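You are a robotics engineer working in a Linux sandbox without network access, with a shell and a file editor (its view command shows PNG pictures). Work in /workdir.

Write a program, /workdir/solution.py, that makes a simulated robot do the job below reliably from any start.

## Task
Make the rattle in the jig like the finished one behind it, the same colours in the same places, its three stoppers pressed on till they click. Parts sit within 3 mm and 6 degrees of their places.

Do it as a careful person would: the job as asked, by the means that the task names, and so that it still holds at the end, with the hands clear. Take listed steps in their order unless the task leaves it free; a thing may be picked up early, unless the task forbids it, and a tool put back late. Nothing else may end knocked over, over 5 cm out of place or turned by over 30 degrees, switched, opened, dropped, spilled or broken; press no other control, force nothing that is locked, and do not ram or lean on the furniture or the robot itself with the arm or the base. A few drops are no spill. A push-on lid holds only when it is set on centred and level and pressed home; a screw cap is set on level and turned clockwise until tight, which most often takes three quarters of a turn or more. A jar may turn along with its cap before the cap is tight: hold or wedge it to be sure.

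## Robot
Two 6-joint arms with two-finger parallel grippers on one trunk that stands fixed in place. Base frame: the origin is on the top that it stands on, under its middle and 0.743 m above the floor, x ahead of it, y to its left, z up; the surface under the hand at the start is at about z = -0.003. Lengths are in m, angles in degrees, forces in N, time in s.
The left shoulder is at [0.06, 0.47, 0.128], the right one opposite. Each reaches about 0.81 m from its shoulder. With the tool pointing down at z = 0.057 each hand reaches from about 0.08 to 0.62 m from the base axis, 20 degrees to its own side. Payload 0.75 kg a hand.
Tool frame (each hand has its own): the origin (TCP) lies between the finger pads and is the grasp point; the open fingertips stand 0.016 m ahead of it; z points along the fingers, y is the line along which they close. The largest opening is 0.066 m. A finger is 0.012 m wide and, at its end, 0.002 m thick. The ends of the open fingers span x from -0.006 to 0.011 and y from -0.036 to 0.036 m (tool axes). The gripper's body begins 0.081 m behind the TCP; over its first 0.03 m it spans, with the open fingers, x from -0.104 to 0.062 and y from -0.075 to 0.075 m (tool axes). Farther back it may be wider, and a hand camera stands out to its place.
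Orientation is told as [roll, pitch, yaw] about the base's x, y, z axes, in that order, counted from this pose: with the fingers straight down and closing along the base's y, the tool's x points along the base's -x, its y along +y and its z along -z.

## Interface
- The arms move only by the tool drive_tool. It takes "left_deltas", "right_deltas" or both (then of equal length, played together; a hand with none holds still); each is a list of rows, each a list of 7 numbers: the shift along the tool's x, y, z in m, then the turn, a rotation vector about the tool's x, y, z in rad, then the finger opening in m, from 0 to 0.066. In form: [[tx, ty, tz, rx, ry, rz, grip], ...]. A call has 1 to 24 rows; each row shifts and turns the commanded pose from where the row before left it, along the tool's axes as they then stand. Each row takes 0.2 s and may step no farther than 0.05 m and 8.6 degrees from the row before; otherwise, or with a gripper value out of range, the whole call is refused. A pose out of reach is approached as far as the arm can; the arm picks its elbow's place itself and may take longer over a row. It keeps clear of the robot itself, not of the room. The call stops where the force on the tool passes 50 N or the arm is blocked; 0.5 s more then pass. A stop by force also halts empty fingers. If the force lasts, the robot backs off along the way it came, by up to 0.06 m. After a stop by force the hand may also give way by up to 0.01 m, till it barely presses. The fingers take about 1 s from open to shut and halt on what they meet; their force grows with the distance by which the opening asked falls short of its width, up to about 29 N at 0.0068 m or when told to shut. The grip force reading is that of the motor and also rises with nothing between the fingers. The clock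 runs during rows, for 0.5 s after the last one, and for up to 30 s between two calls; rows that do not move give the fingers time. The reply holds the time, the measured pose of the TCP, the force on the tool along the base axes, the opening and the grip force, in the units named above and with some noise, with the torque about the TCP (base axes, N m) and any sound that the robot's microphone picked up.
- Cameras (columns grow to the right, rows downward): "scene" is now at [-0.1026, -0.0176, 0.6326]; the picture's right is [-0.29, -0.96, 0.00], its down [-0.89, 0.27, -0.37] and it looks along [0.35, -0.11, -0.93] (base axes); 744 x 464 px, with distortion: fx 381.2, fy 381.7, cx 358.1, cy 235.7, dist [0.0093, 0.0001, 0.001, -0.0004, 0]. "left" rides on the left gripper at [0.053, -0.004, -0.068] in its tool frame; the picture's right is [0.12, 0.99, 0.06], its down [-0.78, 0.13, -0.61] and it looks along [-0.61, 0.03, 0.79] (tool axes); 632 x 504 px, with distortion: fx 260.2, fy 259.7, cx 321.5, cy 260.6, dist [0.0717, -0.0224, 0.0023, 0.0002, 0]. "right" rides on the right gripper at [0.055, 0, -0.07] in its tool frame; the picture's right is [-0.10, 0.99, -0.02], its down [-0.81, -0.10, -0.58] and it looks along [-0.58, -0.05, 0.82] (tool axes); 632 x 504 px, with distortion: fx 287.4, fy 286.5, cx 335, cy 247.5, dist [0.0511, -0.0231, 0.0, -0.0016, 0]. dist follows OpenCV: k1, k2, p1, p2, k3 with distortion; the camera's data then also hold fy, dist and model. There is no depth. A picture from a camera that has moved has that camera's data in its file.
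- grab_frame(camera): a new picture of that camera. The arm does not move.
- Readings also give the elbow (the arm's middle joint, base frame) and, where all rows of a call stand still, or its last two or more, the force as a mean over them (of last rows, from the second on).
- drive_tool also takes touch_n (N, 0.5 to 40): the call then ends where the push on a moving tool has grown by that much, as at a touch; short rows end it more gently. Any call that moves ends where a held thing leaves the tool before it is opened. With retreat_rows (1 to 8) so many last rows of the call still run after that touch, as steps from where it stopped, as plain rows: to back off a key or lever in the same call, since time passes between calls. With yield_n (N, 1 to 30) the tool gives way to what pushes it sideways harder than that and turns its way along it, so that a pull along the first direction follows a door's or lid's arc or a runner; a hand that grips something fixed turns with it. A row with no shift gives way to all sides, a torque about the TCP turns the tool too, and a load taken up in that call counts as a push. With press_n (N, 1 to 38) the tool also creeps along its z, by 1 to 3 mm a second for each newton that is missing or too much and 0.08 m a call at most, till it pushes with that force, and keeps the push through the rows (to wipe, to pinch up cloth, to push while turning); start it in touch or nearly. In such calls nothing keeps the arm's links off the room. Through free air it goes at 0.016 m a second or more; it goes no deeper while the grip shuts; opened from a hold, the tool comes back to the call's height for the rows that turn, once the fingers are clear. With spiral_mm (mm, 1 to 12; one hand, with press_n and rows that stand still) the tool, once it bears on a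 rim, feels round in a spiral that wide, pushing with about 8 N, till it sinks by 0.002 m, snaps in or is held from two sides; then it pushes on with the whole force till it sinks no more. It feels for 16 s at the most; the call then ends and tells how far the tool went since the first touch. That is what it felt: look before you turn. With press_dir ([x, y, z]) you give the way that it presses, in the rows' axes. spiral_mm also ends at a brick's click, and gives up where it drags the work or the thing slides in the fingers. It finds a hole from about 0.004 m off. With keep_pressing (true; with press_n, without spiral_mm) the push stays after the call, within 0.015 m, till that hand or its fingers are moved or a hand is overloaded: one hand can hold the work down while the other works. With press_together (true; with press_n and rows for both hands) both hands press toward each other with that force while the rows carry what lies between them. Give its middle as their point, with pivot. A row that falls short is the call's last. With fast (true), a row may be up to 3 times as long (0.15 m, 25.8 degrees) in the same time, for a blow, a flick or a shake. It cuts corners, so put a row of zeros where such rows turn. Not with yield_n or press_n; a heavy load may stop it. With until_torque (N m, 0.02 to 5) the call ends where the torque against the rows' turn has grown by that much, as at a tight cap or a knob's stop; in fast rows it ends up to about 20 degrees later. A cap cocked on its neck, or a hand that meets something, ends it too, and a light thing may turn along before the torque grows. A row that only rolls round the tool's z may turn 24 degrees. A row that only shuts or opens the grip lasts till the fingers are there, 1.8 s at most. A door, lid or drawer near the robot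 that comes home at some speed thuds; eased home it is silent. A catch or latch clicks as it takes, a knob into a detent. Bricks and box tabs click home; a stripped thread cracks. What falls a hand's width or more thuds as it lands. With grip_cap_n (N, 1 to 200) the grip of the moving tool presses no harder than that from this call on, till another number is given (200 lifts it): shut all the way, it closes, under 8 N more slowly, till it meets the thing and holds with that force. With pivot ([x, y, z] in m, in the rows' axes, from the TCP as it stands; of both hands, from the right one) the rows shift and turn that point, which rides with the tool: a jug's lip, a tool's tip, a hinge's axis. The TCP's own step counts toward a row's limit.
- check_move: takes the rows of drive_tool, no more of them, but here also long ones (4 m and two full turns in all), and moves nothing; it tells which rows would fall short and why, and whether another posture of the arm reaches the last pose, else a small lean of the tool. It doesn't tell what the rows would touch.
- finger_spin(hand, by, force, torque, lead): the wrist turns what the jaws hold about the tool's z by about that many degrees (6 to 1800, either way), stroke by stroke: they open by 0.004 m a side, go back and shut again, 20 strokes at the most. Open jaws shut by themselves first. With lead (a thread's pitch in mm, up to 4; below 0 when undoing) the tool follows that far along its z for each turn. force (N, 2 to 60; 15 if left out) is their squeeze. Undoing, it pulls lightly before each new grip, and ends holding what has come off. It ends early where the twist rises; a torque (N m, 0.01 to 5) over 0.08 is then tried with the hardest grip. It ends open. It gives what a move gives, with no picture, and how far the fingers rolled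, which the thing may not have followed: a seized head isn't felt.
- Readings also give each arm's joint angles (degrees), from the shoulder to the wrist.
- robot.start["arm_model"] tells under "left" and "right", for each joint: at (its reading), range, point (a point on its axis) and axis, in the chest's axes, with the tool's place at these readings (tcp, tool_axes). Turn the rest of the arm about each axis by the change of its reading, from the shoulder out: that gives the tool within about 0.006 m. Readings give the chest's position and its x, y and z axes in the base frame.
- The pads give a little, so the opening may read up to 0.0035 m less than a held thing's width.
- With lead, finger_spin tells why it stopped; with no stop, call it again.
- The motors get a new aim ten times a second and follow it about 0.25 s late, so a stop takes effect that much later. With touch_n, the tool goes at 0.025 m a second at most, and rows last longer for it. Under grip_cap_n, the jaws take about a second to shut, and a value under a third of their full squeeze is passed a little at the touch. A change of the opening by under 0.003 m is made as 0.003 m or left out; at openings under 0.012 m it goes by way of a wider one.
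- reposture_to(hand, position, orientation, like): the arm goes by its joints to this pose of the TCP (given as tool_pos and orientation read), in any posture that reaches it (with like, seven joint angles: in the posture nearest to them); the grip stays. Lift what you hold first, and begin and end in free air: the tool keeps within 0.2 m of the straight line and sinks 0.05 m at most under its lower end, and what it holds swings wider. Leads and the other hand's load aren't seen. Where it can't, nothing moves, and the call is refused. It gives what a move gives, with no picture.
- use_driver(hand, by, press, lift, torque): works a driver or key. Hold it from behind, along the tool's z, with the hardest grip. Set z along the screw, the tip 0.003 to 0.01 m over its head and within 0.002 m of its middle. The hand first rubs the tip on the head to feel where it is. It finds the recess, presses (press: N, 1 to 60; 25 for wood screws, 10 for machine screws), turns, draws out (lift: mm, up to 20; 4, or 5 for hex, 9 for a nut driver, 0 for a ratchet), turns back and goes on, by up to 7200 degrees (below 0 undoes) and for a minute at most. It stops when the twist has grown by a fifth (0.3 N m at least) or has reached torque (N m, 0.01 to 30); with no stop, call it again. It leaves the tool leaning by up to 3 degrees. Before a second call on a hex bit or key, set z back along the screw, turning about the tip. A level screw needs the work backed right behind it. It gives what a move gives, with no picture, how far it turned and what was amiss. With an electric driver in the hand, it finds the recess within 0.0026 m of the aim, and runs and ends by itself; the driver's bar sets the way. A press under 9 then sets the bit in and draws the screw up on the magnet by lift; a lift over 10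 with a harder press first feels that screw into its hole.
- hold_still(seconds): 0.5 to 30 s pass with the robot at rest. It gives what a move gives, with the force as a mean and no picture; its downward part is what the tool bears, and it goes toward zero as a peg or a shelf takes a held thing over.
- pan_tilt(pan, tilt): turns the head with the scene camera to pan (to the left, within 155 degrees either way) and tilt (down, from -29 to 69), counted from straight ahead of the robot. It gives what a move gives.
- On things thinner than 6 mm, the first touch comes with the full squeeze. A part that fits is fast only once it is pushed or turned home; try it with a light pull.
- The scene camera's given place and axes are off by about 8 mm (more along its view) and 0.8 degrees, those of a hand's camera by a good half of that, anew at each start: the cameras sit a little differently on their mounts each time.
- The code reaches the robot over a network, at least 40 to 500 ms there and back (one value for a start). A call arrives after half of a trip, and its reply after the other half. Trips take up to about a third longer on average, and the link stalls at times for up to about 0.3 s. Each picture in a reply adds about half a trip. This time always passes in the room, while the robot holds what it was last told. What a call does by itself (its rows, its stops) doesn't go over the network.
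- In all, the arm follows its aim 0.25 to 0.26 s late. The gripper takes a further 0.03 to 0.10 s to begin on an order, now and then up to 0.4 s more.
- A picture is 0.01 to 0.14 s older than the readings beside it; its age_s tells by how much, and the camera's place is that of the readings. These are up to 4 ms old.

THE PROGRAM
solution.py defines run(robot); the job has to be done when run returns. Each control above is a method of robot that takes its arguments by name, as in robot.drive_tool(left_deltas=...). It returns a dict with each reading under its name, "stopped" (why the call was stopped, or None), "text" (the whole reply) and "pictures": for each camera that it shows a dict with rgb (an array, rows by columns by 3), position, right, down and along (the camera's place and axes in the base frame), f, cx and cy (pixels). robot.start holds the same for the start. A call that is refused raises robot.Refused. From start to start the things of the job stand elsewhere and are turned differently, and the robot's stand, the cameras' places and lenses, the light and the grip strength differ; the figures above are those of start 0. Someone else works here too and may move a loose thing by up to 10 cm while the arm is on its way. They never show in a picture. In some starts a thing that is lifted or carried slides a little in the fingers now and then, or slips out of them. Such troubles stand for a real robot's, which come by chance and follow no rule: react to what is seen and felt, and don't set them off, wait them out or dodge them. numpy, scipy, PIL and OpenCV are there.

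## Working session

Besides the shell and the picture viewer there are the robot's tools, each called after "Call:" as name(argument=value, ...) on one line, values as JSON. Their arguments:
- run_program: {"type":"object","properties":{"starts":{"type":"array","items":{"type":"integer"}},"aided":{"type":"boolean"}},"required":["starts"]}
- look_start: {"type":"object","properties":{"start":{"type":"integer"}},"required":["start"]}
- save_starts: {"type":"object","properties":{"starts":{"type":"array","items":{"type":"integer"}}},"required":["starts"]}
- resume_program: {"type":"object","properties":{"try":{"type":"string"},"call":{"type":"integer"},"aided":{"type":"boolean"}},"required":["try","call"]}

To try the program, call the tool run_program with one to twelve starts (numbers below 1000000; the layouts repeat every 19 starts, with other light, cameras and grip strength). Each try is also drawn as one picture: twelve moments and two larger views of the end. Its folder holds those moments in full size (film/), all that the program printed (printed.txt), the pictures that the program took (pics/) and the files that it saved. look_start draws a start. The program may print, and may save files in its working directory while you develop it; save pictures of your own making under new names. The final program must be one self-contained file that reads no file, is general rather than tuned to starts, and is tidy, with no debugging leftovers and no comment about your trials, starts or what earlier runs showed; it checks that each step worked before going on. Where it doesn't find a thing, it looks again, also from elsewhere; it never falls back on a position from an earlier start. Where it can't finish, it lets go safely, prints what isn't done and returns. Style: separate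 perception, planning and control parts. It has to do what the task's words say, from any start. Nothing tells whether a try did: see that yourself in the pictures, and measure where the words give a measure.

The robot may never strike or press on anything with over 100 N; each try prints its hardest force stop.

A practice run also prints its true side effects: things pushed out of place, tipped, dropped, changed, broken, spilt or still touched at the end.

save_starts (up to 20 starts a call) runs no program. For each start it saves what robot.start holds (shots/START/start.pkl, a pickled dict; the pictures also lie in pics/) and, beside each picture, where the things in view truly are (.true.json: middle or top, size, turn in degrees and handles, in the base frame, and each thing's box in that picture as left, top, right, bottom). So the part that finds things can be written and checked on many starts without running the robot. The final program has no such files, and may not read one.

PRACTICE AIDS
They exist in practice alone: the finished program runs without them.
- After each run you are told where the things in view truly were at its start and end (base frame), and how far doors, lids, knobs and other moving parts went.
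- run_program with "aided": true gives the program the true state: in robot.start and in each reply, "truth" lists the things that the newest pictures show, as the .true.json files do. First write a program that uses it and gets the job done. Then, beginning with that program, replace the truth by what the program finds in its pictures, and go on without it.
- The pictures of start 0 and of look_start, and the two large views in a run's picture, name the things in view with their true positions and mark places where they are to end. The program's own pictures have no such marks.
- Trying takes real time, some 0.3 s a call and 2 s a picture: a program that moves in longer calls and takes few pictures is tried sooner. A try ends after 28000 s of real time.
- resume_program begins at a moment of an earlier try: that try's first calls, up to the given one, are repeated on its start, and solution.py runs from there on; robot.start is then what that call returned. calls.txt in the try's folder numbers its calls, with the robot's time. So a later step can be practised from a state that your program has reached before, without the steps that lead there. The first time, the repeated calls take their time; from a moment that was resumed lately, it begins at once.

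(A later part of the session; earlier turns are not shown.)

```bash
cd /workdir && ls src dev && wc -l src/* && cat src/00* src/10_geometry.py src/20_things.py src/30_views.py
```

```text
dev:
S.py
ba0.py
ba1.py
ba_007_start14.pkl
ba_007_start19.pkl
ba_007_start3.pkl
ba_007_start4.pkl
base.py
build.py
dbg.py
ed.py
err1.py
exp1.py
exp2.py
exp3.py
fing.py
fits.py
fr.py
layouts.pkl
ld.py
lg.py
m0.png
m1.png
m2.png
m3.png
m4.png
mont.py
pics.py
plot.py
rec.py
st.py
t1.py
t10.py
t11.py
t12.py
t13.py
t14.py
t2.py
t3.py
t4.py
t5.py
t6.py
t7.py
t8.py
t9.py
v.png
vis.py

src:
10_geometry.py
20_things.py
30_views.py
32_jig.py
34_parts.py
36_bench.py
40_planning.py
50_control.py
60_job.py
  141 src/10_geometry.py
  105 src/20_things.py
  172 src/30_views.py
  239 src/32_jig.py
  128 src/34_parts.py
  142 src/36_bench.py
  209 src/40_planning.py
  130 src/50_control.py
  333 src/60_job.py
 1599 total
"""Assemble the rattle in the jig like the finished one behind it.

The head camera finds the jig and the loose parts. Each hand camera is calibrated against its
own fingers and against the jig, and reads the colours off the finished rattle. The parts are
then threaded layer by layer under the hand camera, and the stoppers are pressed till they click.
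A part that one arm cannot both fetch and thread is passed to the other arm over the table.

Lengths are in metres and angles in radians. Poses are 4 x 4 matrices.
"""
import functools
import itertools
from dataclasses import dataclass, field

import cv2
import numpy as np
from scipy.linalg import block_diag
from scipy.ndimage import uniform_filter1d
from scipy.spatial.transform import Rotation

# ======================================================================================
# Geometry
# ======================================================================================

MM = 1e-3
DEG = np.pi / 180
UP = np.array([0.0, 0.0, 1.0])
SIDES = ("left", "right")
FINGERS_DOWN = np.diag([-1.0, 1.0, -1.0])
invert = np.linalg.inv


def length(vectors):
    return np.linalg.norm(vectors, axis=-1)


def unit(vectors):
    return vectors / (length(vectors)[..., None] + 1e-12)


def wrap(angle):
    return (angle + np.pi) % (2 * np.pi) - np.pi


def heading(vector):
    return np.arctan2(vector[1], vector[0])


def turn(x=0.0, y=0.0, z=0.0):
    """The rotation matrix of a rotation vector."""
    return cv2.Rodrigues(np.array([x, y, z], float))[0]


def turn_vector(rotation):
    return Rotation.from_matrix(rotation).as_rotvec()


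def turn_between(a, b):
    """The shortest rotation that takes direction a to direction b."""
    axis = np.cross(a, b)
    return turn(*unit(axis) * np.arctan2(length(axis), a @ b))


def frame(rotation=np.eye(3), origin=(0.0, 0.0, 0.0)):
    pose = np.eye(4)
    pose[:3, :3], pose[:3, 3] = rotation, origin
    return pose


def twist(values):
    """A pose from three angles and three lengths."""
    return frame(turn(*values[:3]), values[3:6])


def shifted(pose, shift):
    return frame(pose[:3, :3], pose[:3, 3] + shift)


def blend(first, second, share):
    rotation = turn(*share * turn_vector(second[:3, :3] @ first[:3, :3].T)) @ first[:3, :3]
    return frame(rotation, first[:3, 3] + share * (second[:3, 3] - first[:3, 3]))


def apply(pose, points):
    return np.asarray(points) @ pose[:3, :3].T + pose[:3, 3]


def circle(radius, height=0.0, count=36):
    angles = np.arange(count) * 2 * np.pi / count
    return np.stack([radius * np.cos(angles), radius * np.sin(angles), np.full(count, height)], 1)


def corners(box):
    """The eight corners of a box given by its lowest and highest corner."""
    return np.array(list(itertools.product(*np.transpose(box))))


def plane_grid(half_x, half_y, step, height=0.0):
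    """Points of a level grid around the origin: x runs along the columns, y along the rows."""
    x, y = (np.arange(-round(half / step), round(half / step) + 1) * step for half in (half_x, half_y))
    return np.stack(np.broadcast_arrays(x[None], y[:, None], height), -1)


class Kinematics:
    """One arm as waist, shoulder, elbow and a three-joint wrist; all angles zero is straight up."""

    def __init__(self, model, chest):
        points = np.array(model["point"]) + chest
        self.shoulder = points[1]
        self.links = length(np.diff([points[1], points[3], points[5], np.add(model["tcp"], chest)], axis=0))
        self.limits = np.radians(model["range"])[[0, 1, 3, 4, 5, 6]]
        tool = frame(np.transpose(model["tool_axes"]), np.add(model["tcp"], chest))
        self.limits[1:3] += (self.inverse(tool)[1:3] - np.radians(model["at"])[[1, 3]])[:, None]

    def skeleton(self, joints):
        """Shoulder, elbow and wrist, and the tool's pose."""
        upper = turn(z=joints[0]) @ turn(y=joints[1])
        fore = upper @ turn(y=joints[2])
        hand = fore @ turn(z=joints[3]) @ turn(y=joints[4]) @ turn(z=joints[5])
        elbow = self.shoulder + self.links[0] * upper[:, 2]
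        wrist = elbow + self.links[1] * fore[:, 2]
        return np.array([self.shoulder, elbow, wrist]), frame(hand, wrist + self.links[2] * hand[:, 2])

    def forward(self, joints):
        return self.skeleton(joints)[1]

    def inverse(self, pose):
        """Joint angles with the elbow up; beyond reach the arm comes out straight."""
        upper, fore, hand = self.links
        wrist = pose[:3, 3] - hand * pose[:3, 2] - self.shoulder
        elbow = np.arccos(np.clip((wrist @ wrist - upper ** 2 - fore ** 2) / (2 * upper * fore), -1, 1))
        shoulder = (np.arctan2(length(wrist[:2]), wrist[2])
                    - np.arctan2(fore * np.sin(elbow), upper + fore * np.cos(elbow)))
        rest = (turn(z=heading(wrist)) @ turn(y=shoulder + elbow)).T @ pose[:3, :3]
        return np.array([heading(wrist), shoulder, elbow, heading(rest[:, 2]),
                         np.arccos(np.clip(rest[2, 2], -1, 1)), np.arctan2(rest[2, 1], -rest[2, 0])])

    def slack(self, joints):
        """The least angle by which the joints stay off their limits and off awkward postures."""
        low = np.maximum(self.limits[:, 0], np.radians([-170, -90, 15, -110, 8, -180]))
        high = np.minimum(self.limits[:, 1], np.radians([170, 180, 160, 110, 180, 180]))
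        return min((joints - low).min(), (high - joints).min())
# ======================================================================================
# The shapes of things
# ======================================================================================

# The jig's frame: x from the handle to the far pin, y toward the finished rattle, z from the
# table. The jig, the boards and the parts share one scale factor, which is measured.
PIN_X = np.array([-21.0, 44.0, 109.0]) * MM
PIN_RADIUS = 2.0 * MM
PIN_TOP = 63.2 * MM
PADDLE_TOP = 22.0 * MM
PLATE = np.array([[-158, -44.6, 0], [158, 44.6, 10.1]]) * MM
RAILS = np.array([[[-35.4, -35.7, 10.1], [123.5, -22.7, 18.9]], [[-35.4, 22.7, 10.1], [123.5, 35.7, 18.9]],
                  [[135, -21.8, 10.1], [147.4, 21.8, 18.9]], [[-148.2, -21.8, 10.1], [-135, 21.8, 18.9]]]) * MM
STICK = np.array([[[-44.5, -22.7, 10.1], [135, 22.7, 22]], [[-135, -13, 10.1], [-44.5, 13, 22]]]) * MM
PINS = np.array([[[x - PIN_RADIUS, -PIN_RADIUS, PADDLE_TOP], [x + PIN_RADIUS, PIN_RADIUS, PIN_TOP]]
                 for x in PIN_X])
REST = np.array([-66 * MM, 0, PADDLE_TOP])  # a bottle top that lies here overhangs the handle on both sides
SCREWS = np.array([[x, y, 11.0] for x in (-145.6, 145.6) for y in (-35.0, 35.0)]) * MM
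SCREW_RADIUS = 3.7 * MM
BOARD = np.array([[-90, -60, 0], [90, 60, 12]]) * MM
BOARD_PEGS = np.array([[x, y, 12] for x in (-60, 0, 60) for y in (-30, 30)]) * MM


class Shape:
    """A convex body around its origin; ring is the radius of a white ring on its top."""

    def __init__(self, name, points, ring=None):
        self.name, self.points, self.ring = name, points, ring
        self.radius, self.half = points[:, 0].max(), points[:, 2].max()


def lathed(*rings):
    return np.vstack([circle(radius * MM, height * MM) for radius, height in rings])


CAP = Shape("bottle top", lathed((15.4, -3.25), (13.3, 3.25)), ring=9.85 * MM)
BEAD = Shape("bead", lathed((7.1, -8), (8.6, -4), (8.6, 4), (7.1, 8)))
STOPPER = Shape("stopper", lathed((7.9, -8), (8, 4.6), (5, 8)))
SHAPES = {"red": CAP, "yellow": CAP, "green": CAP, "white": BEAD, "black": BEAD, "blue": BEAD,
          "orange": STOPPER, "wood": Shape("board", corners(BOARD))}
PART_COLOURS = list(SHAPES)[:7]
PIN = lathed((2.0, 22.0), (2.0, 60.7), (0.8, 63.2))
LAYERS = (CAP, BEAD, CAP, STOPPER)
SEATS = np.array([25.25, 36.5, 42.1, 62.8]) * MM  # the heights of the layers' middles

# The finished rattle leans back on its stand; the stand's frame lies on the table under it.
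STAND = np.array([[[-172, -46, 0], [172, 66, 92]], [[-162, -28, 0], [162, 72, 156]]]) * MM
BEYOND_STAND = np.array([[-2000, 200, 0], [2000, 2000, 2000]]) * MM  # the hands keep out of it
ON_STAND = frame(turn(x=-20 * DEG), [0, 0, 109 * MM]) @ frame(origin=[0, 0, -40.5 * MM])


@dataclass(eq=False)
class Thing:
    """A part or a board. Its pose holds the scale, and its z runs from foot to top."""

    colour: str
    pose: np.ndarray
    score: float = 0.0
    spread: np.ndarray = field(default_factory=lambda: np.zeros((3, 3)))  # the covariance of its place

    @property
    def shape(self):
        return SHAPES[self.colour]

    @property
    def centre(self):
        return self.pose[:3, 3]

    @property
    def axis(self):
        return unit(self.pose[:3, 2])

    @property
    def radius(self):
        return self.shape.radius * length(self.pose[:3, 0])

    @property
    def half(self):
        return self.shape.half * length(self.pose[:3, 0])

    @property
    def points(self):
        return apply(self.pose, self.shape.points)

    def seen_in(self, pose):
        """The same thing in another frame, in which the present one has this pose."""
        return Thing(self.colour, pose @ self.pose, self.score, pose[:3, :3] @ self.spread @ pose[:3, :3].T)


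# A finger in the tool's frame, with y counted outward from its gripping face.
MAX_OPENING = 0.066
TIP_Z = 16.0 * MM
TIP_FRONT = np.array([7.8 * MM, 0.0, TIP_Z])
TIP_BACK = np.array([-2.3 * MM, 0.0, TIP_Z])
TIP_OUTER = TIP_FRONT + [0.0, 1.4 * MM, 0.0]
BACK_EDGE = np.array([-0.159, 0.0, -1.0])
OUTER_EDGE = np.array([0.266, 0.260, -1.0])
BLADE = np.array([TIP_FRONT, TIP_BACK, TIP_OUTER, TIP_BACK + 0.085 * BACK_EDGE,
                  TIP_OUTER + 0.075 * OUTER_EDGE])
KNUCKLE = corners(np.array([[-10, 4, -62], [22, 36, -26]]) * MM)

# The robot's fixed parts, in the base frame: the arms' plates and housings, and the head's post.
ROBOT = np.array([[[-205, 360, 0], [170, 580, 12]], [[-190, 395, 0], [135, 545, 110]],
                  [[-205, -580, 0], [170, -360, 12]], [[-190, -545, 0], [135, -395, 110]],
                  [[-52, -52, 0], [52, 52, 50]], [[-110, -32, 0], [34, 32, 400]]]) * MM
# ======================================================================================
# Perception: pictures and edge fitting
# ======================================================================================


class View:
    """A picture with its lens; pose is the best known place of its camera."""

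    def __init__(self, name, picture):
        self.name = name
        self.rgb = np.asarray(picture["rgb"], np.float32)
        self.focal = np.array([picture["f"], picture.get("fy", picture["f"])])
        self.centre = np.array([picture["cx"], picture["cy"]])
        self.distortion = np.array(picture.get("dist", np.zeros(5)), float)
        axes = np.transpose([picture["right"], picture["down"], picture["along"]])
        self.nominal = frame(Rotation.from_matrix(axes).as_matrix(), picture["position"])
        self.pose = self.nominal
        self.hidden = np.zeros(self.rgb.shape[:2], np.uint8)
        self.joints = self.tool = self.opening = None
        self.cache = {}

    def pixels(self, points):
        """Where points given in the camera's frame appear."""
        flat = points[..., :2] / np.maximum(points[..., 2:], 0.01)
        x, y = np.moveaxis(np.clip(flat, -2, 2), -1, 0)
        k1, k2, p1, p2, k3 = self.distortion
        r2 = np.minimum(x * x + y * y, 2.5)
        gain = 1 + r2 * (k1 + r2 * (k2 + r2 * k3))
        skew = np.stack([2 * p1 * x * y + p2 * (r2 + 2 * x * x), 2 * p2 * x * y + p1 * (r2 + 2 * y * y)], -1)
        return (flat * gain[..., None] + skew) * self.focal + self.centre

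    def project(self, points):
        """Where points given in the base frame appear."""
        return self.pixels(apply(invert(self.pose), points))

    def sample(self, pixels, image=None):
        image = self.rgb if image is None else image
        grid = np.asarray(pixels, np.float32).reshape(len(pixels), -1, 2)
        values = cv2.remap(image, grid, None, cv2.INTER_LINEAR, borderMode=cv2.BORDER_REPLICATE)
        return values.reshape(pixels.shape[:-1] + image.shape[2:])

    def shows(self, pixels):
        """Which pixels lie well inside the picture and are not hidden."""
        inside = (pixels > 4).all(-1) & (pixels < np.array(self.hidden.shape[::-1]) - 5).all(-1)
        central = length((pixels - self.centre) / self.focal) < 1.4
        return inside & central & (self.sample(pixels, self.hidden) == 0)

    def hide(self, points, margin=3):
        """Mark the picture of a convex body as of no use."""
        points = apply(invert(self.pose), points)
        front, behind = points[points[:, 2] > 0.01][:, None], points[points[:, 2] <= 0.01]
        cut = front + (behind - front) * (front[..., 2:] - 0.01) / (front - behind)[..., 2:]
        if len(front):
            hull = cv2.convexHull(np.round(self.pixels(np.vstack([*front, *cut]))).astype(np.int32))
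            cv2.fillConvexPoly(self.hidden, hull, 255)
            cv2.polylines(self.hidden, [hull], True, 255, 2 * margin + 1)

    def without(self, bodies, margin=3):
        """A copy of this view in which more convex bodies are hidden."""
        other = object.__new__(View)
        other.__dict__.update(self.__dict__, hidden=self.hidden.copy())
        for points in bodies:
            other.hide(points, margin)
        return other


def warmth(colours):
    """Positive on wood, near zero on grey, negative on the table."""
    return (colours[..., 0] - colours[..., 2]) / (colours[..., 0] + colours[..., 2] + 20)


def brightness(colours):
    return np.log(colours.mean(-1) + 12)


def chroma(colours):
    """Red against green and green against blue: much the same in light and in shade."""
    return (colours[..., :2] - colours[..., 1:]) / (colours[..., :2] + colours[..., 1:] + 16)


def silhouette(points, eye, count):
    """Evenly spread points on the outline of a convex body that is seen from the eye."""
    rays = (points - eye) @ turn_between(-UP, unit(points.mean(0) - eye))
    flat = rays[:, :2] / rays[:, 2:]
    order = cv2.convexHull(flat.astype(np.float32), returnPoints=False)[:, 0]
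    order = np.r_[order, order[0]]
    way = np.r_[0, np.cumsum(length(np.diff(flat[order], axis=0)))]
    return np.stack([np.interp(np.arange(count) / count * way[-1], way, values) for values in points[order].T], 1)


def outward_normals(to_pixels, points, tangents, outward):
    """The unit normals of an outline in the picture."""
    here = to_pixels(points)
    normals = unit((to_pixels(points + 1e-4 * tangents) - here)[:, ::-1] * [-1, 1])
    return normals * np.sign(((to_pixels(points + 1e-4 * outward) - here) * normals).sum(1))[:, None]


def profiles(view, pixels, normals, reach):
    """The colours along each normal, pixel by pixel."""
    lines = pixels[:, None] + normals[:, None] * np.arange(-reach, reach + 1)[:, None]
    along = (normals[:, ::-1] * [-1, 1])[:, None]
    return sum(view.sample(lines + side * along) for side in (-1, 0, 1)) / 3


def summit(values, peak):
    """The place of each row's peak, to a fraction of a column."""
    before, top, after = (values[np.arange(len(peak)), peak + k] for k in (-1, 0, 1))
    return peak + np.clip(0.5 * (after - before) / np.maximum(2 * top - before - after, 1e-3), -1, 1)


def find_edges(view, pixels, normals, reach, inwardness, any_step=0.0):
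    """Search along each normal for the step from inside to outside: its place and its strength."""
    colours = profiles(view, pixels, normals, reach + 3)
    level, logs = (uniform_filter1d(values, 3, 1) for values in (inwardness(colours), np.log(colours + 30)))
    drop = level[:, 1:-5] - level[:, 5:-1] + any_step * length(logs[:, 2:-4] - logs[:, 4:-2])
    best = (drop * np.exp(-0.35 * np.linspace(-1, 1, 2 * reach + 1) ** 2)).argmax(1)
    rows = np.arange(len(best))
    slope = length(colours[:, 2:] - colours[:, :-2])
    peak = best + 1 + slope[rows[:, None], best[:, None] + [1, 2, 3]].argmax(1)
    return pixels + normals * (summit(slope, peak) - reach - 2)[:, None], drop[rows, best]


def find_ridges(view, pixels, normals, reach):
    """Search along each normal for a thin white line: its place and its strength."""
    level = uniform_filter1d(profiles(view, pixels, normals, reach + 4).min(-1), 3, 1)
    ridge = level[:, 3:-3] - (level[:, :-6] + level[:, 6:]) / 2
    peak = 1 + ridge[:, 1:-1].argmax(1)
    strength = (level[:, 3:-3] + 30) / (np.maximum(level[:, :-6], level[:, 6:]) + 30) - 1
    return pixels + normals * (summit(ridge, peak) - reach - 1)[:, None], strength[np.arange(len(peak)), peak]


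def solve(residuals, values, mean, covariance, tolerance, rounds=3):
    """Robust least squares with a Gaussian prior: the best values and their covariance."""
    prior = invert(covariance)
    for _ in range(rounds):
        errors = residuals(values)
        slopes = np.stack([residuals(values + step) - errors for step in 1e-6 * np.eye(len(values))], 1) / 1e-6
        change = np.zeros(len(values))
        for _ in range(4):
            weighted = slopes.T / (1 + ((errors + slopes @ change) / tolerance) ** 2)
            information = weighted @ slopes + prior
            change = -np.linalg.solve(information, weighted @ errors + prior @ (values - mean))
        values = values + change
    return values, invert(information)


@dataclass
class Fit:
    values: np.ndarray
    covariance: np.ndarray
    matched: int = 0
    tried: int = 1

    @property
    def quality(self):
        return self.matched / self.tried


def fit_outline(measure, values, mean, covariance, reaches):
    """Fit a model to edges that are sought ever closer to it.

    measure(values, reach) gives the number of edge points sought and a function that tells, for
    any values, by how many pixels the model misses those that were found.
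    """
    fit = Fit(values, covariance)
    for reach in reaches:
        tried, residuals = measure(fit.values, reach)
        if tried < 8:
            return Fit(values, covariance)
        best, spread = solve(residuals, fit.values, mean, covariance, max(0.6, reach / 4), rounds=2)
        fit = Fit(best, spread, int((abs(residuals(best)) < 1.0).sum()), tried)
    return fitcat: 'src/00*': No such file or directory
```

```bash
cd /workdir && cat src/40_planning.py src/50_control.py
```

```text
# ======================================================================================
# Planning
# ======================================================================================

TIP = (TIP_FRONT + TIP_BACK) / 2
PAD = TIP - 4.5 * MM * UP  # where the middle of a held part lies in the tool's frame
FINGER_POINTS = np.array([[x, y, 16 - up] for up in (0, 3, 6, 9, 13, 18, 24, 32, 42)
                          for x in np.linspace(-3 - 0.16 * up, 8 + 0.27 * up, 4) for y in (0, 2 + 0.27 * up)]) * MM
PALM_POINTS = np.vstack([[[x, y, -81] for x in np.linspace(-104, 62, 7) for y in np.linspace(-75, 75, 7)],
                         corners(np.array([[35, -30, -130], [80, 30, -66]])),
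                         circle(60, -150, 8), circle(60, -220, 8)]) * MM
HEAD_POSES = ((0.0, 60.0), (-30.0, 66.0), (30.0, 66.0), (0.0, 50.0))  # pan and tilt in degrees
SWERVES = np.radians(sorted(np.arange(-180, 180, 7.5), key=abs))
PITCHES = np.radians([0, -8, 8, -15, 15, -22, 22, -28, 28, -34, 34])


def hand_pose(point, yaw, pitch=0.0, own=PAD):
    """The tool facing along yaw, its fingers swung forward by pitch, with its own point at a point."""
    rotation = turn(z=yaw) @ turn(y=-pitch) @ FINGERS_DOWN
    return frame(rotation, point - rotation @ own)


def facing(pose):
    return heading(pose[:, 1]) - 90 * DEG


def level_distances(points, obstacles):
    """The distance of each point from each obstacle as seen from above; negative inside."""
    x, y, yaw, half_x, half_y, rounding, _ = obstacles.T
    offset = (points[:, :1] - x + 1j * (points[:, 1:2] - y)) * np.exp(-1j * yaw)
    along, across = abs(offset.real) - half_x, abs(offset.imag) - half_y
    return np.hypot(np.maximum(along, 0), np.maximum(across, 0)) + np.minimum(np.maximum(along, across), 0) - rounding


@dataclass
class Grasp:
    pose: np.ndarray
    opening: float
    cost: float
    pinch: bool  # the fingertips cannot get under the rim of a bottle top


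class Planner:
    """Chooses poses and paths that the arms can reach and that keep clear of the things."""

    def __init__(self, bench):
        self.bench, self.calibration = bench, bench.calibration

    def shoulder(self, side):
        return self.calibration.kinematics[side].shoulder

    def bearing(self, side, point):
        return heading(point - self.shoulder(side))

    def outward(self, side, point, angle):
        """The rotation that swings the fingers away from the shoulder."""
        return turn(*angle * np.cross(turn(z=self.bearing(side, point))[:, 0], UP))

    def reaches(self, side, pose, rise=0.0):
        kinematics = self.calibration.kinematics[side]
        wrist = apply(pose, -kinematics.links[2] * UP)
        return (length((wrist - kinematics.shoulder)[:2]) > 0.13
                and abs(wrap(facing(pose) - self.bearing(side, wrist))) < 155 * DEG
                and all(kinematics.slack(kinematics.inverse(shifted(pose, UP * up)) - self.calibration.offsets(side)) > 0
                        for up in {0.0, rise}))

    def gaps(self, pose, opening, obstacles):
        """The room around each point of the hand, less a margin that grows away from the fingertips."""
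        finger = np.vstack([FINGER_POINTS, KNUCKLE]) + [0, opening / 2, 0]
        own = np.vstack([finger, finger * [1, -1, 1], PALM_POINTS])
        points = apply(pose, own)
        room = np.maximum(level_distances(points, obstacles), points[:, 2:] - obstacles[:, 6]).min(1)
        return np.minimum(room, points[:, 2] - self.calibration.table) - 0.08 * (TIP_Z - own[:, 2])

    def free(self, side, pose):
        return self.reaches(side, pose, 0.02) and self.gaps(pose, MAX_OPENING, self.bench.obstacles()).min() > 15 * MM

    def swing(self, side, start, goal, tuck):
        """A path around the shoulder, drawn in by tuck half way."""
        shoulder = self.shoulder(side) * [1, 1, 0]
        ends, leans = [], []
        for pose in (start, goal):
            bearing = self.bearing(side, pose[:3, 3])
            ends.append([length((pose[:3, 3] - shoulder)[:2]), pose[2, 3], bearing, bearing + wrap(facing(pose) - bearing)])
            leans.append(frame(turn(z=-facing(pose)) @ pose[:3, :3]))
        steps = abs(np.subtract(*ends)) / [0.035, 0.035, 4 * DEG, 7.5 * DEG]
        path = []
        for share in np.linspace(0, 1, int(steps.max() + tuck / 0.03) + 3):
            radius, height, bearing, yaw = np.average(ends, 0, [1 - share, share])
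            point = shoulder + turn(z=bearing) @ [radius - tuck * np.sin(np.pi * share), 0, height]
            path.append(frame(turn(z=yaw) @ blend(*leans, share)[:3, :3], point))
        return path

    def hop(self, side, start, goal, opening):
        """The lowest clear path that rises, swings across and comes down on the goal, or None."""
        obstacles = self.bench.obstacles()

        def clear(pose):
            return self.reaches(side, pose) and all(
                self.gaps(shifted(pose, -20 * MM * UP), width, obstacles).min() > 0
                and self.gaps(pose, width, obstacles)[:len(FINGER_POINTS)].min() > 20 * MM for width in (0.0, opening))

        for height, tuck in itertools.product(self.calibration.table + np.arange(0.06, 0.27, 0.015), (0, 0.06, 0.14)):
            first, last = (shifted(pose, UP * max(height - pose[2, 3], 0)) for pose in (start, goal))
            path = self.swing(side, first, last, tuck)
            if all(clear(pose) for pose in path[:0:-1]):
                return path + [goal]
        return None

    def drawn_in(self, side, bearing, radius=0.2):
        return hand_pose(self.shoulder(side) + turn(z=bearing) @ [radius, 0, 0.1], bearing)

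    def route(self, side, start, goal, opening):
        """A clear path, if need be by way of poses near the shoulder, or None."""
        hubs = [self.drawn_in(side, self.bearing(side, pose[:3, 3])) for pose in (start, goal)]
        for stops in ([], hubs[:1], hubs[1:], hubs):
            legs = [self.hop(side, *ends, opening) for ends in zip([start, *stops], [*stops, goal])]
            if all(legs):
                return sum(legs, [])
        return None

    def parkings(self, side):
        inward = -np.sign(self.shoulder(side)[1])
        poses = (self.drawn_in(side, inward * bearing) for bearing in np.radians([0, 15, -15, 30, -30, 45, 60, 75, 90]))
        return (pose for pose in poses if self.free(side, pose))

    def viewpoints(self, side, point, yaw, height, behind):
        """Poses with the camera so high over and so far behind a point, facing about along yaw."""
        camera = self.calibration.brackets[side][:3, 3]
        choices = itertools.product(np.arange(-180, 180, 15) * DEG, np.arange(-16, 50, 8) * DEG, (0, 0.03, 0.07))
        for swerve, lean, rise in sorted(choices, key=lambda c: abs(c[0]) + 3 * abs(c[1]) + 20 * c[2]):
            leaning = self.outward(side, point, lean) @ turn(z=yaw + swerve)
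            sight, rotation = leaning @ [behind, 0, -height - rise], leaning @ FINGERS_DOWN
            pose = frame(rotation, point + sight * (height + rise) / min(sight[2], -0.01) - rotation @ camera)
            if self.free(side, pose):
                yield pose

    def threading_side(self):
        middle = apply(self.calibration.jig(), [PIN_X[1], 0, 0])
        return min(SIDES, key=lambda side: length(middle - self.shoulder(side)))

    def on_rest(self, point):
        return (abs(apply(invert(self.bench.rest), point) - 3 * MM * UP) < [0.02, 0.012, 0.008]).all()

    def side_for(self, point, now=None):
        """The arm that takes a part at a point: the threading one if it reaches it."""
        side = self.threading_side()
        reach = {name: length((point - self.shoulder(name))[:2]) - 0.02 * (name == now) for name in SIDES}
        near = reach[side] < (0.58 if now in (None, side) else 0.55)
        return side if near or self.on_rest(point) else min(reach, key=reach.get)

    def grip_point(self, part):
        """A part's middle; on the handle the fingers must close about the handle's middle."""
        if not self.on_rest(part.centre):
            return part.centre
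        return apply(self.bench.rest, apply(invert(self.bench.rest), part.centre) * [1, 0, 1])

    def grasps(self, side, part, yaw_now):
        """The ways for one hand to take a part across its axis, its top toward the palm, the best first."""
        point, obstacles, grasps = self.grip_point(part), self.bench.obstacles(part), []
        bearing = self.bearing(side, point)
        depths = [(8 * MM, False), (part.half, True)] if part.shape is CAP else [(4.5 * MM, False)]
        ahead = heading(part.axis) if abs(part.axis[2]) < 0.98 else heading(self.bench.rest[:, 0])
        for yaw, pitch, (depth, pinch) in itertools.product(ahead + SWERVES, PITCHES, depths):
            pose = hand_pose(point, yaw, pitch, TIP - depth * UP)
            _, across, along = part.axis @ pose[:3, :3]
            if abs(across) > 0.1 or not self.reaches(side, pose, 0.06):
                continue
            tilt = np.arccos(np.clip(abs(along) if part.shape is BEAD else -along, -1, 1))
            tested = shifted(pose, UP * (0 if depth > 6 * MM else 3 * MM))
            shut = self.gaps(tested, 2 * part.radius, obstacles)
            for slack in (14 * MM, 8 * MM):
                gaps = np.minimum(shut, self.gaps(tested, 2 * part.radius + slack, obstacles))
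                cost = (np.exp(-gaps / (2.5 * MM)).sum() / 3 - 60 * slack + 8 * tilt + 100 * pinch
                        + 0.1 * abs(wrap(yaw - bearing)) + 0.3 * abs(wrap(yaw - yaw_now)))
                opening = 2 * (part.radius + length(point - part.centre)) + slack
                grasps += [Grasp(pose, opening, cost, pinch)] * int(gaps.min() > 0)
        return sorted(grasps, key=lambda grasp: grasp.cost)

    def carries(self, side, held, point, yaw, lean):
        """Tool poses that hold a part with its foot at a point, facing about along yaw.

        The part is as upright as the hand's room and reach allow, and leans by no more than is given.
        """
        righting = turn_vector(turn_between(FINGERS_DOWN @ held.axis, UP))
        obstacles = self.bench.obstacles()
        for angle, swerve in sorted(itertools.product(np.linspace(0, lean, int(lean / (6 * DEG)) + 3), SWERVES),
                                    key=lambda choice: 15 * choice[0] + abs(choice[1])):
            eased = turn(*unit(righting) * max(length(righting) - angle, 0))
            for rotation in (turn(z=yaw + swerve) @ eased,
                             self.outward(side, point, min(angle, 30 * DEG)) @ turn(z=yaw + swerve) @ turn(*righting)):
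                pose = frame(rotation @ FINGERS_DOWN, point) @ frame(origin=-held.centre)
                pose = shifted(pose, UP * max(point[2] - apply(pose, held.points)[:, 2].min(),
                                              self.calibration.table - apply(pose, BLADE)[:, 2].min()))
                if self.reaches(side, pose, 0.025) and all(
                        self.gaps(shifted(pose, UP * 2 * MM), 2 * held.radius + slack, obstacles).min() > 0
                        for slack in (0, 12 * MM)):
                    yield pose
                    break

    def free_spots(self, sides):
        """Bare places on the table within easy reach of these arms, the best first."""
        points = (plane_grid(0.3, 0.6, 0.02) + [0.25, 0, self.calibration.table]).reshape(-1, 3)
        obstacles = self.bench.obstacles()
        room = level_distances(points, obstacles)
        reach = np.max([length((points - self.shoulder(side))[:, :2]) for side in sides], 0)
        away = length(points - self.bench.ground[:3, 3])
        merit = np.minimum(room - np.clip(obstacles[:, 6], 0, 0.08), 0.07).min(1) - 0.1 * abs(reach - 0.38) - 0.1 * away
        return [points[k] for k in np.argsort(-merit) if room[k].min() > 0.03 and 0.22 < reach[k] < 0.55 and away[k] < 0.35]
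# ======================================================================================
# Control
# ======================================================================================


class Mishap(Exception):
    """A step did not work out; it may be tried again."""


def read_pose(reply, side):
    rotation = Rotation.from_euler("xyz", reply[f"{side}_orientation"], degrees=True).as_matrix()
    return frame(rotation @ FINGERS_DOWN, reply[f"{side}_tool_pos"])


class Arm:
    """Moves one hand to true poses, allowing for the joints' offsets and their friction."""

    PLAY = np.radians([0.12, 0.27, 0.32, 0.1, 0.14, 0.1])  # how far a moving joint trails its command
    PLAY_BY_REACH = np.radians([0, 1.55, 0, 0, 0, 0])
    HARDEST_PUSH = 43.0

    def __init__(self, robot, side, calibration):
        self.robot, self.side, self.calibration = robot, side, calibration
        self.kinematics = calibration.kinematics[side]
        self.reply = robot.start
        self.command = read_pose(self.reply, side)
        self.width = min(self.opening, MAX_OPENING)
        self.lag = np.zeros(6)
        self.clicked = False

    @property
    def opening(self):
        return self.reply[f"{self.side}_opening"]

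    @property
    def gripping(self):
        return self.opening > self.width + 2 * MM

    @property
    def push(self):
        return self.reply[f"{self.side}_ft_force"][2]

    @property
    def joints(self):
        return self.kinematics.inverse(read_pose(self.reply, self.side))

    @property
    def pose(self):
        return self.kinematics.forward(self.joints + self.calibration.offsets(self.side))

    def drive(self, commands, **options):
        """Send commanded poses as rows, cut into steps that the robot accepts."""
        poses = [self.command]
        for command in commands:
            step = invert(poses[-1]) @ command
            count = int(max(length(step[:3, 3]) / 0.048, length(turn_vector(step[:3, :3])) / (8.4 * DEG))) + 1
            poses += [blend(poses[-1], command, (k + 1) / count) for k in range(count)]
        steps = [invert(before) @ after for before, after in zip(poses, poses[1:])]
        rows = [np.r_[step[:3, 3], turn_vector(step[:3, :3]), self.width].tolist() for step in steps]
        self.command = poses[-1]
        for first in range(0, len(rows), 24):
            self.reply = self.robot.drive_tool(**{f"{self.side}_deltas": rows[first:first + 24]}, **options)
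            self.clicked |= any(sound in str(self.reply.get("heard")) for sound in ("snap", "click"))
            trouble = self.reply["stopped"] or next((key for key in self.reply if "out of reach" in key), None)
            if trouble:
                self.command, self.lag = read_pose(self.reply, self.side), np.zeros(6)
                raise Mishap(trouble)

    def follow(self, path):
        """Pass through true poses; each joint's command leads it by its play."""
        joints = self.joints
        bias = np.clip(wrap(self.kinematics.inverse(self.command) - joints - self.lag), -4 * DEG, 4 * DEG)
        commands = []
        for pose in path:
            target = self.kinematics.inverse(pose) - self.calibration.offsets(self.side)
            play = self.PLAY + self.PLAY_BY_REACH * length((pose[:3, 3] - self.kinematics.shoulder)[:2])
            self.lag = np.clip(self.lag + 8 * (target - joints), -play, play)
            commands.append(self.kinematics.forward(target + bias + self.lag))
            joints = target
        self.drive(commands)

    def glide(self, goal, step=8 * MM):
        """Go straight to a pose in steps of the given length."""
        start = self.pose
        count = int(length((goal - start)[:3, 3]) / step) + 1
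        self.follow([blend(start, goal, (k + 1) / count) for k in range(count)])

    def settle(self, goal, sideways=0.8 * MM, upward=1.0 * MM):
        """Correct the pose till the fingertips are where the goal has them; the wrist does the last bit."""
        for _ in range(8):
            pose = self.pose
            miss = apply(goal, PAD) - apply(pose, PAD)
            if miss[2] < 0 and self.push > 15:
                break
            if abs(miss[2]) > upward or length(miss[:2]) > max(3 * MM, sideways):
                self.follow([goal])
            elif length(miss[:2]) > sideways:
                wrist = apply(pose, -self.kinematics.links[2] * UP)
                lever = apply(pose, PAD) - wrist
                self.follow([frame(turn_between(lever, lever + miss * [1, 1, 0]), wrist) @ shifted(pose, -wrist)])
            else:
                break

    def set_width(self, width, squeeze=200):
        """Move the fingers and wait till they are there or have met something."""
        self.width = float(np.clip(width, 0, MAX_OPENING))
        for _ in range(6):
            before = self.opening
            self.drive([self.command] * 3, grip_cap_n=squeeze)
            if min(abs(self.opening - before), abs(self.opening - self.width)) < 1 * MM:
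                break

    def rise(self, height=0.03):
        self.glide(shifted(self.pose, UP * height))

    def press(self):
        """Push straight down, ever harder, till there is a click or the push is as hard as it may be."""
        start = self.command
        for depth in np.arange(2.5, 60, 2.5) * MM:
            if self.clicked or self.push > self.HARDEST_PUSH:
                break
            self.drive([shifted(start, -UP * depth)])
        self.drive([blend(self.command, start, share) for share in (0.25, 0.5, 0.75, 1.0)])

    def look(self):
        """A new view of the hand's camera, with the fingers hidden."""
        view = View(self.side, self.robot.grab_frame(camera=self.side)["pictures"][self.side])
        view.opening = self.opening
        self.calibration.place(view)
        return view.without(finger_bodies(view))
```

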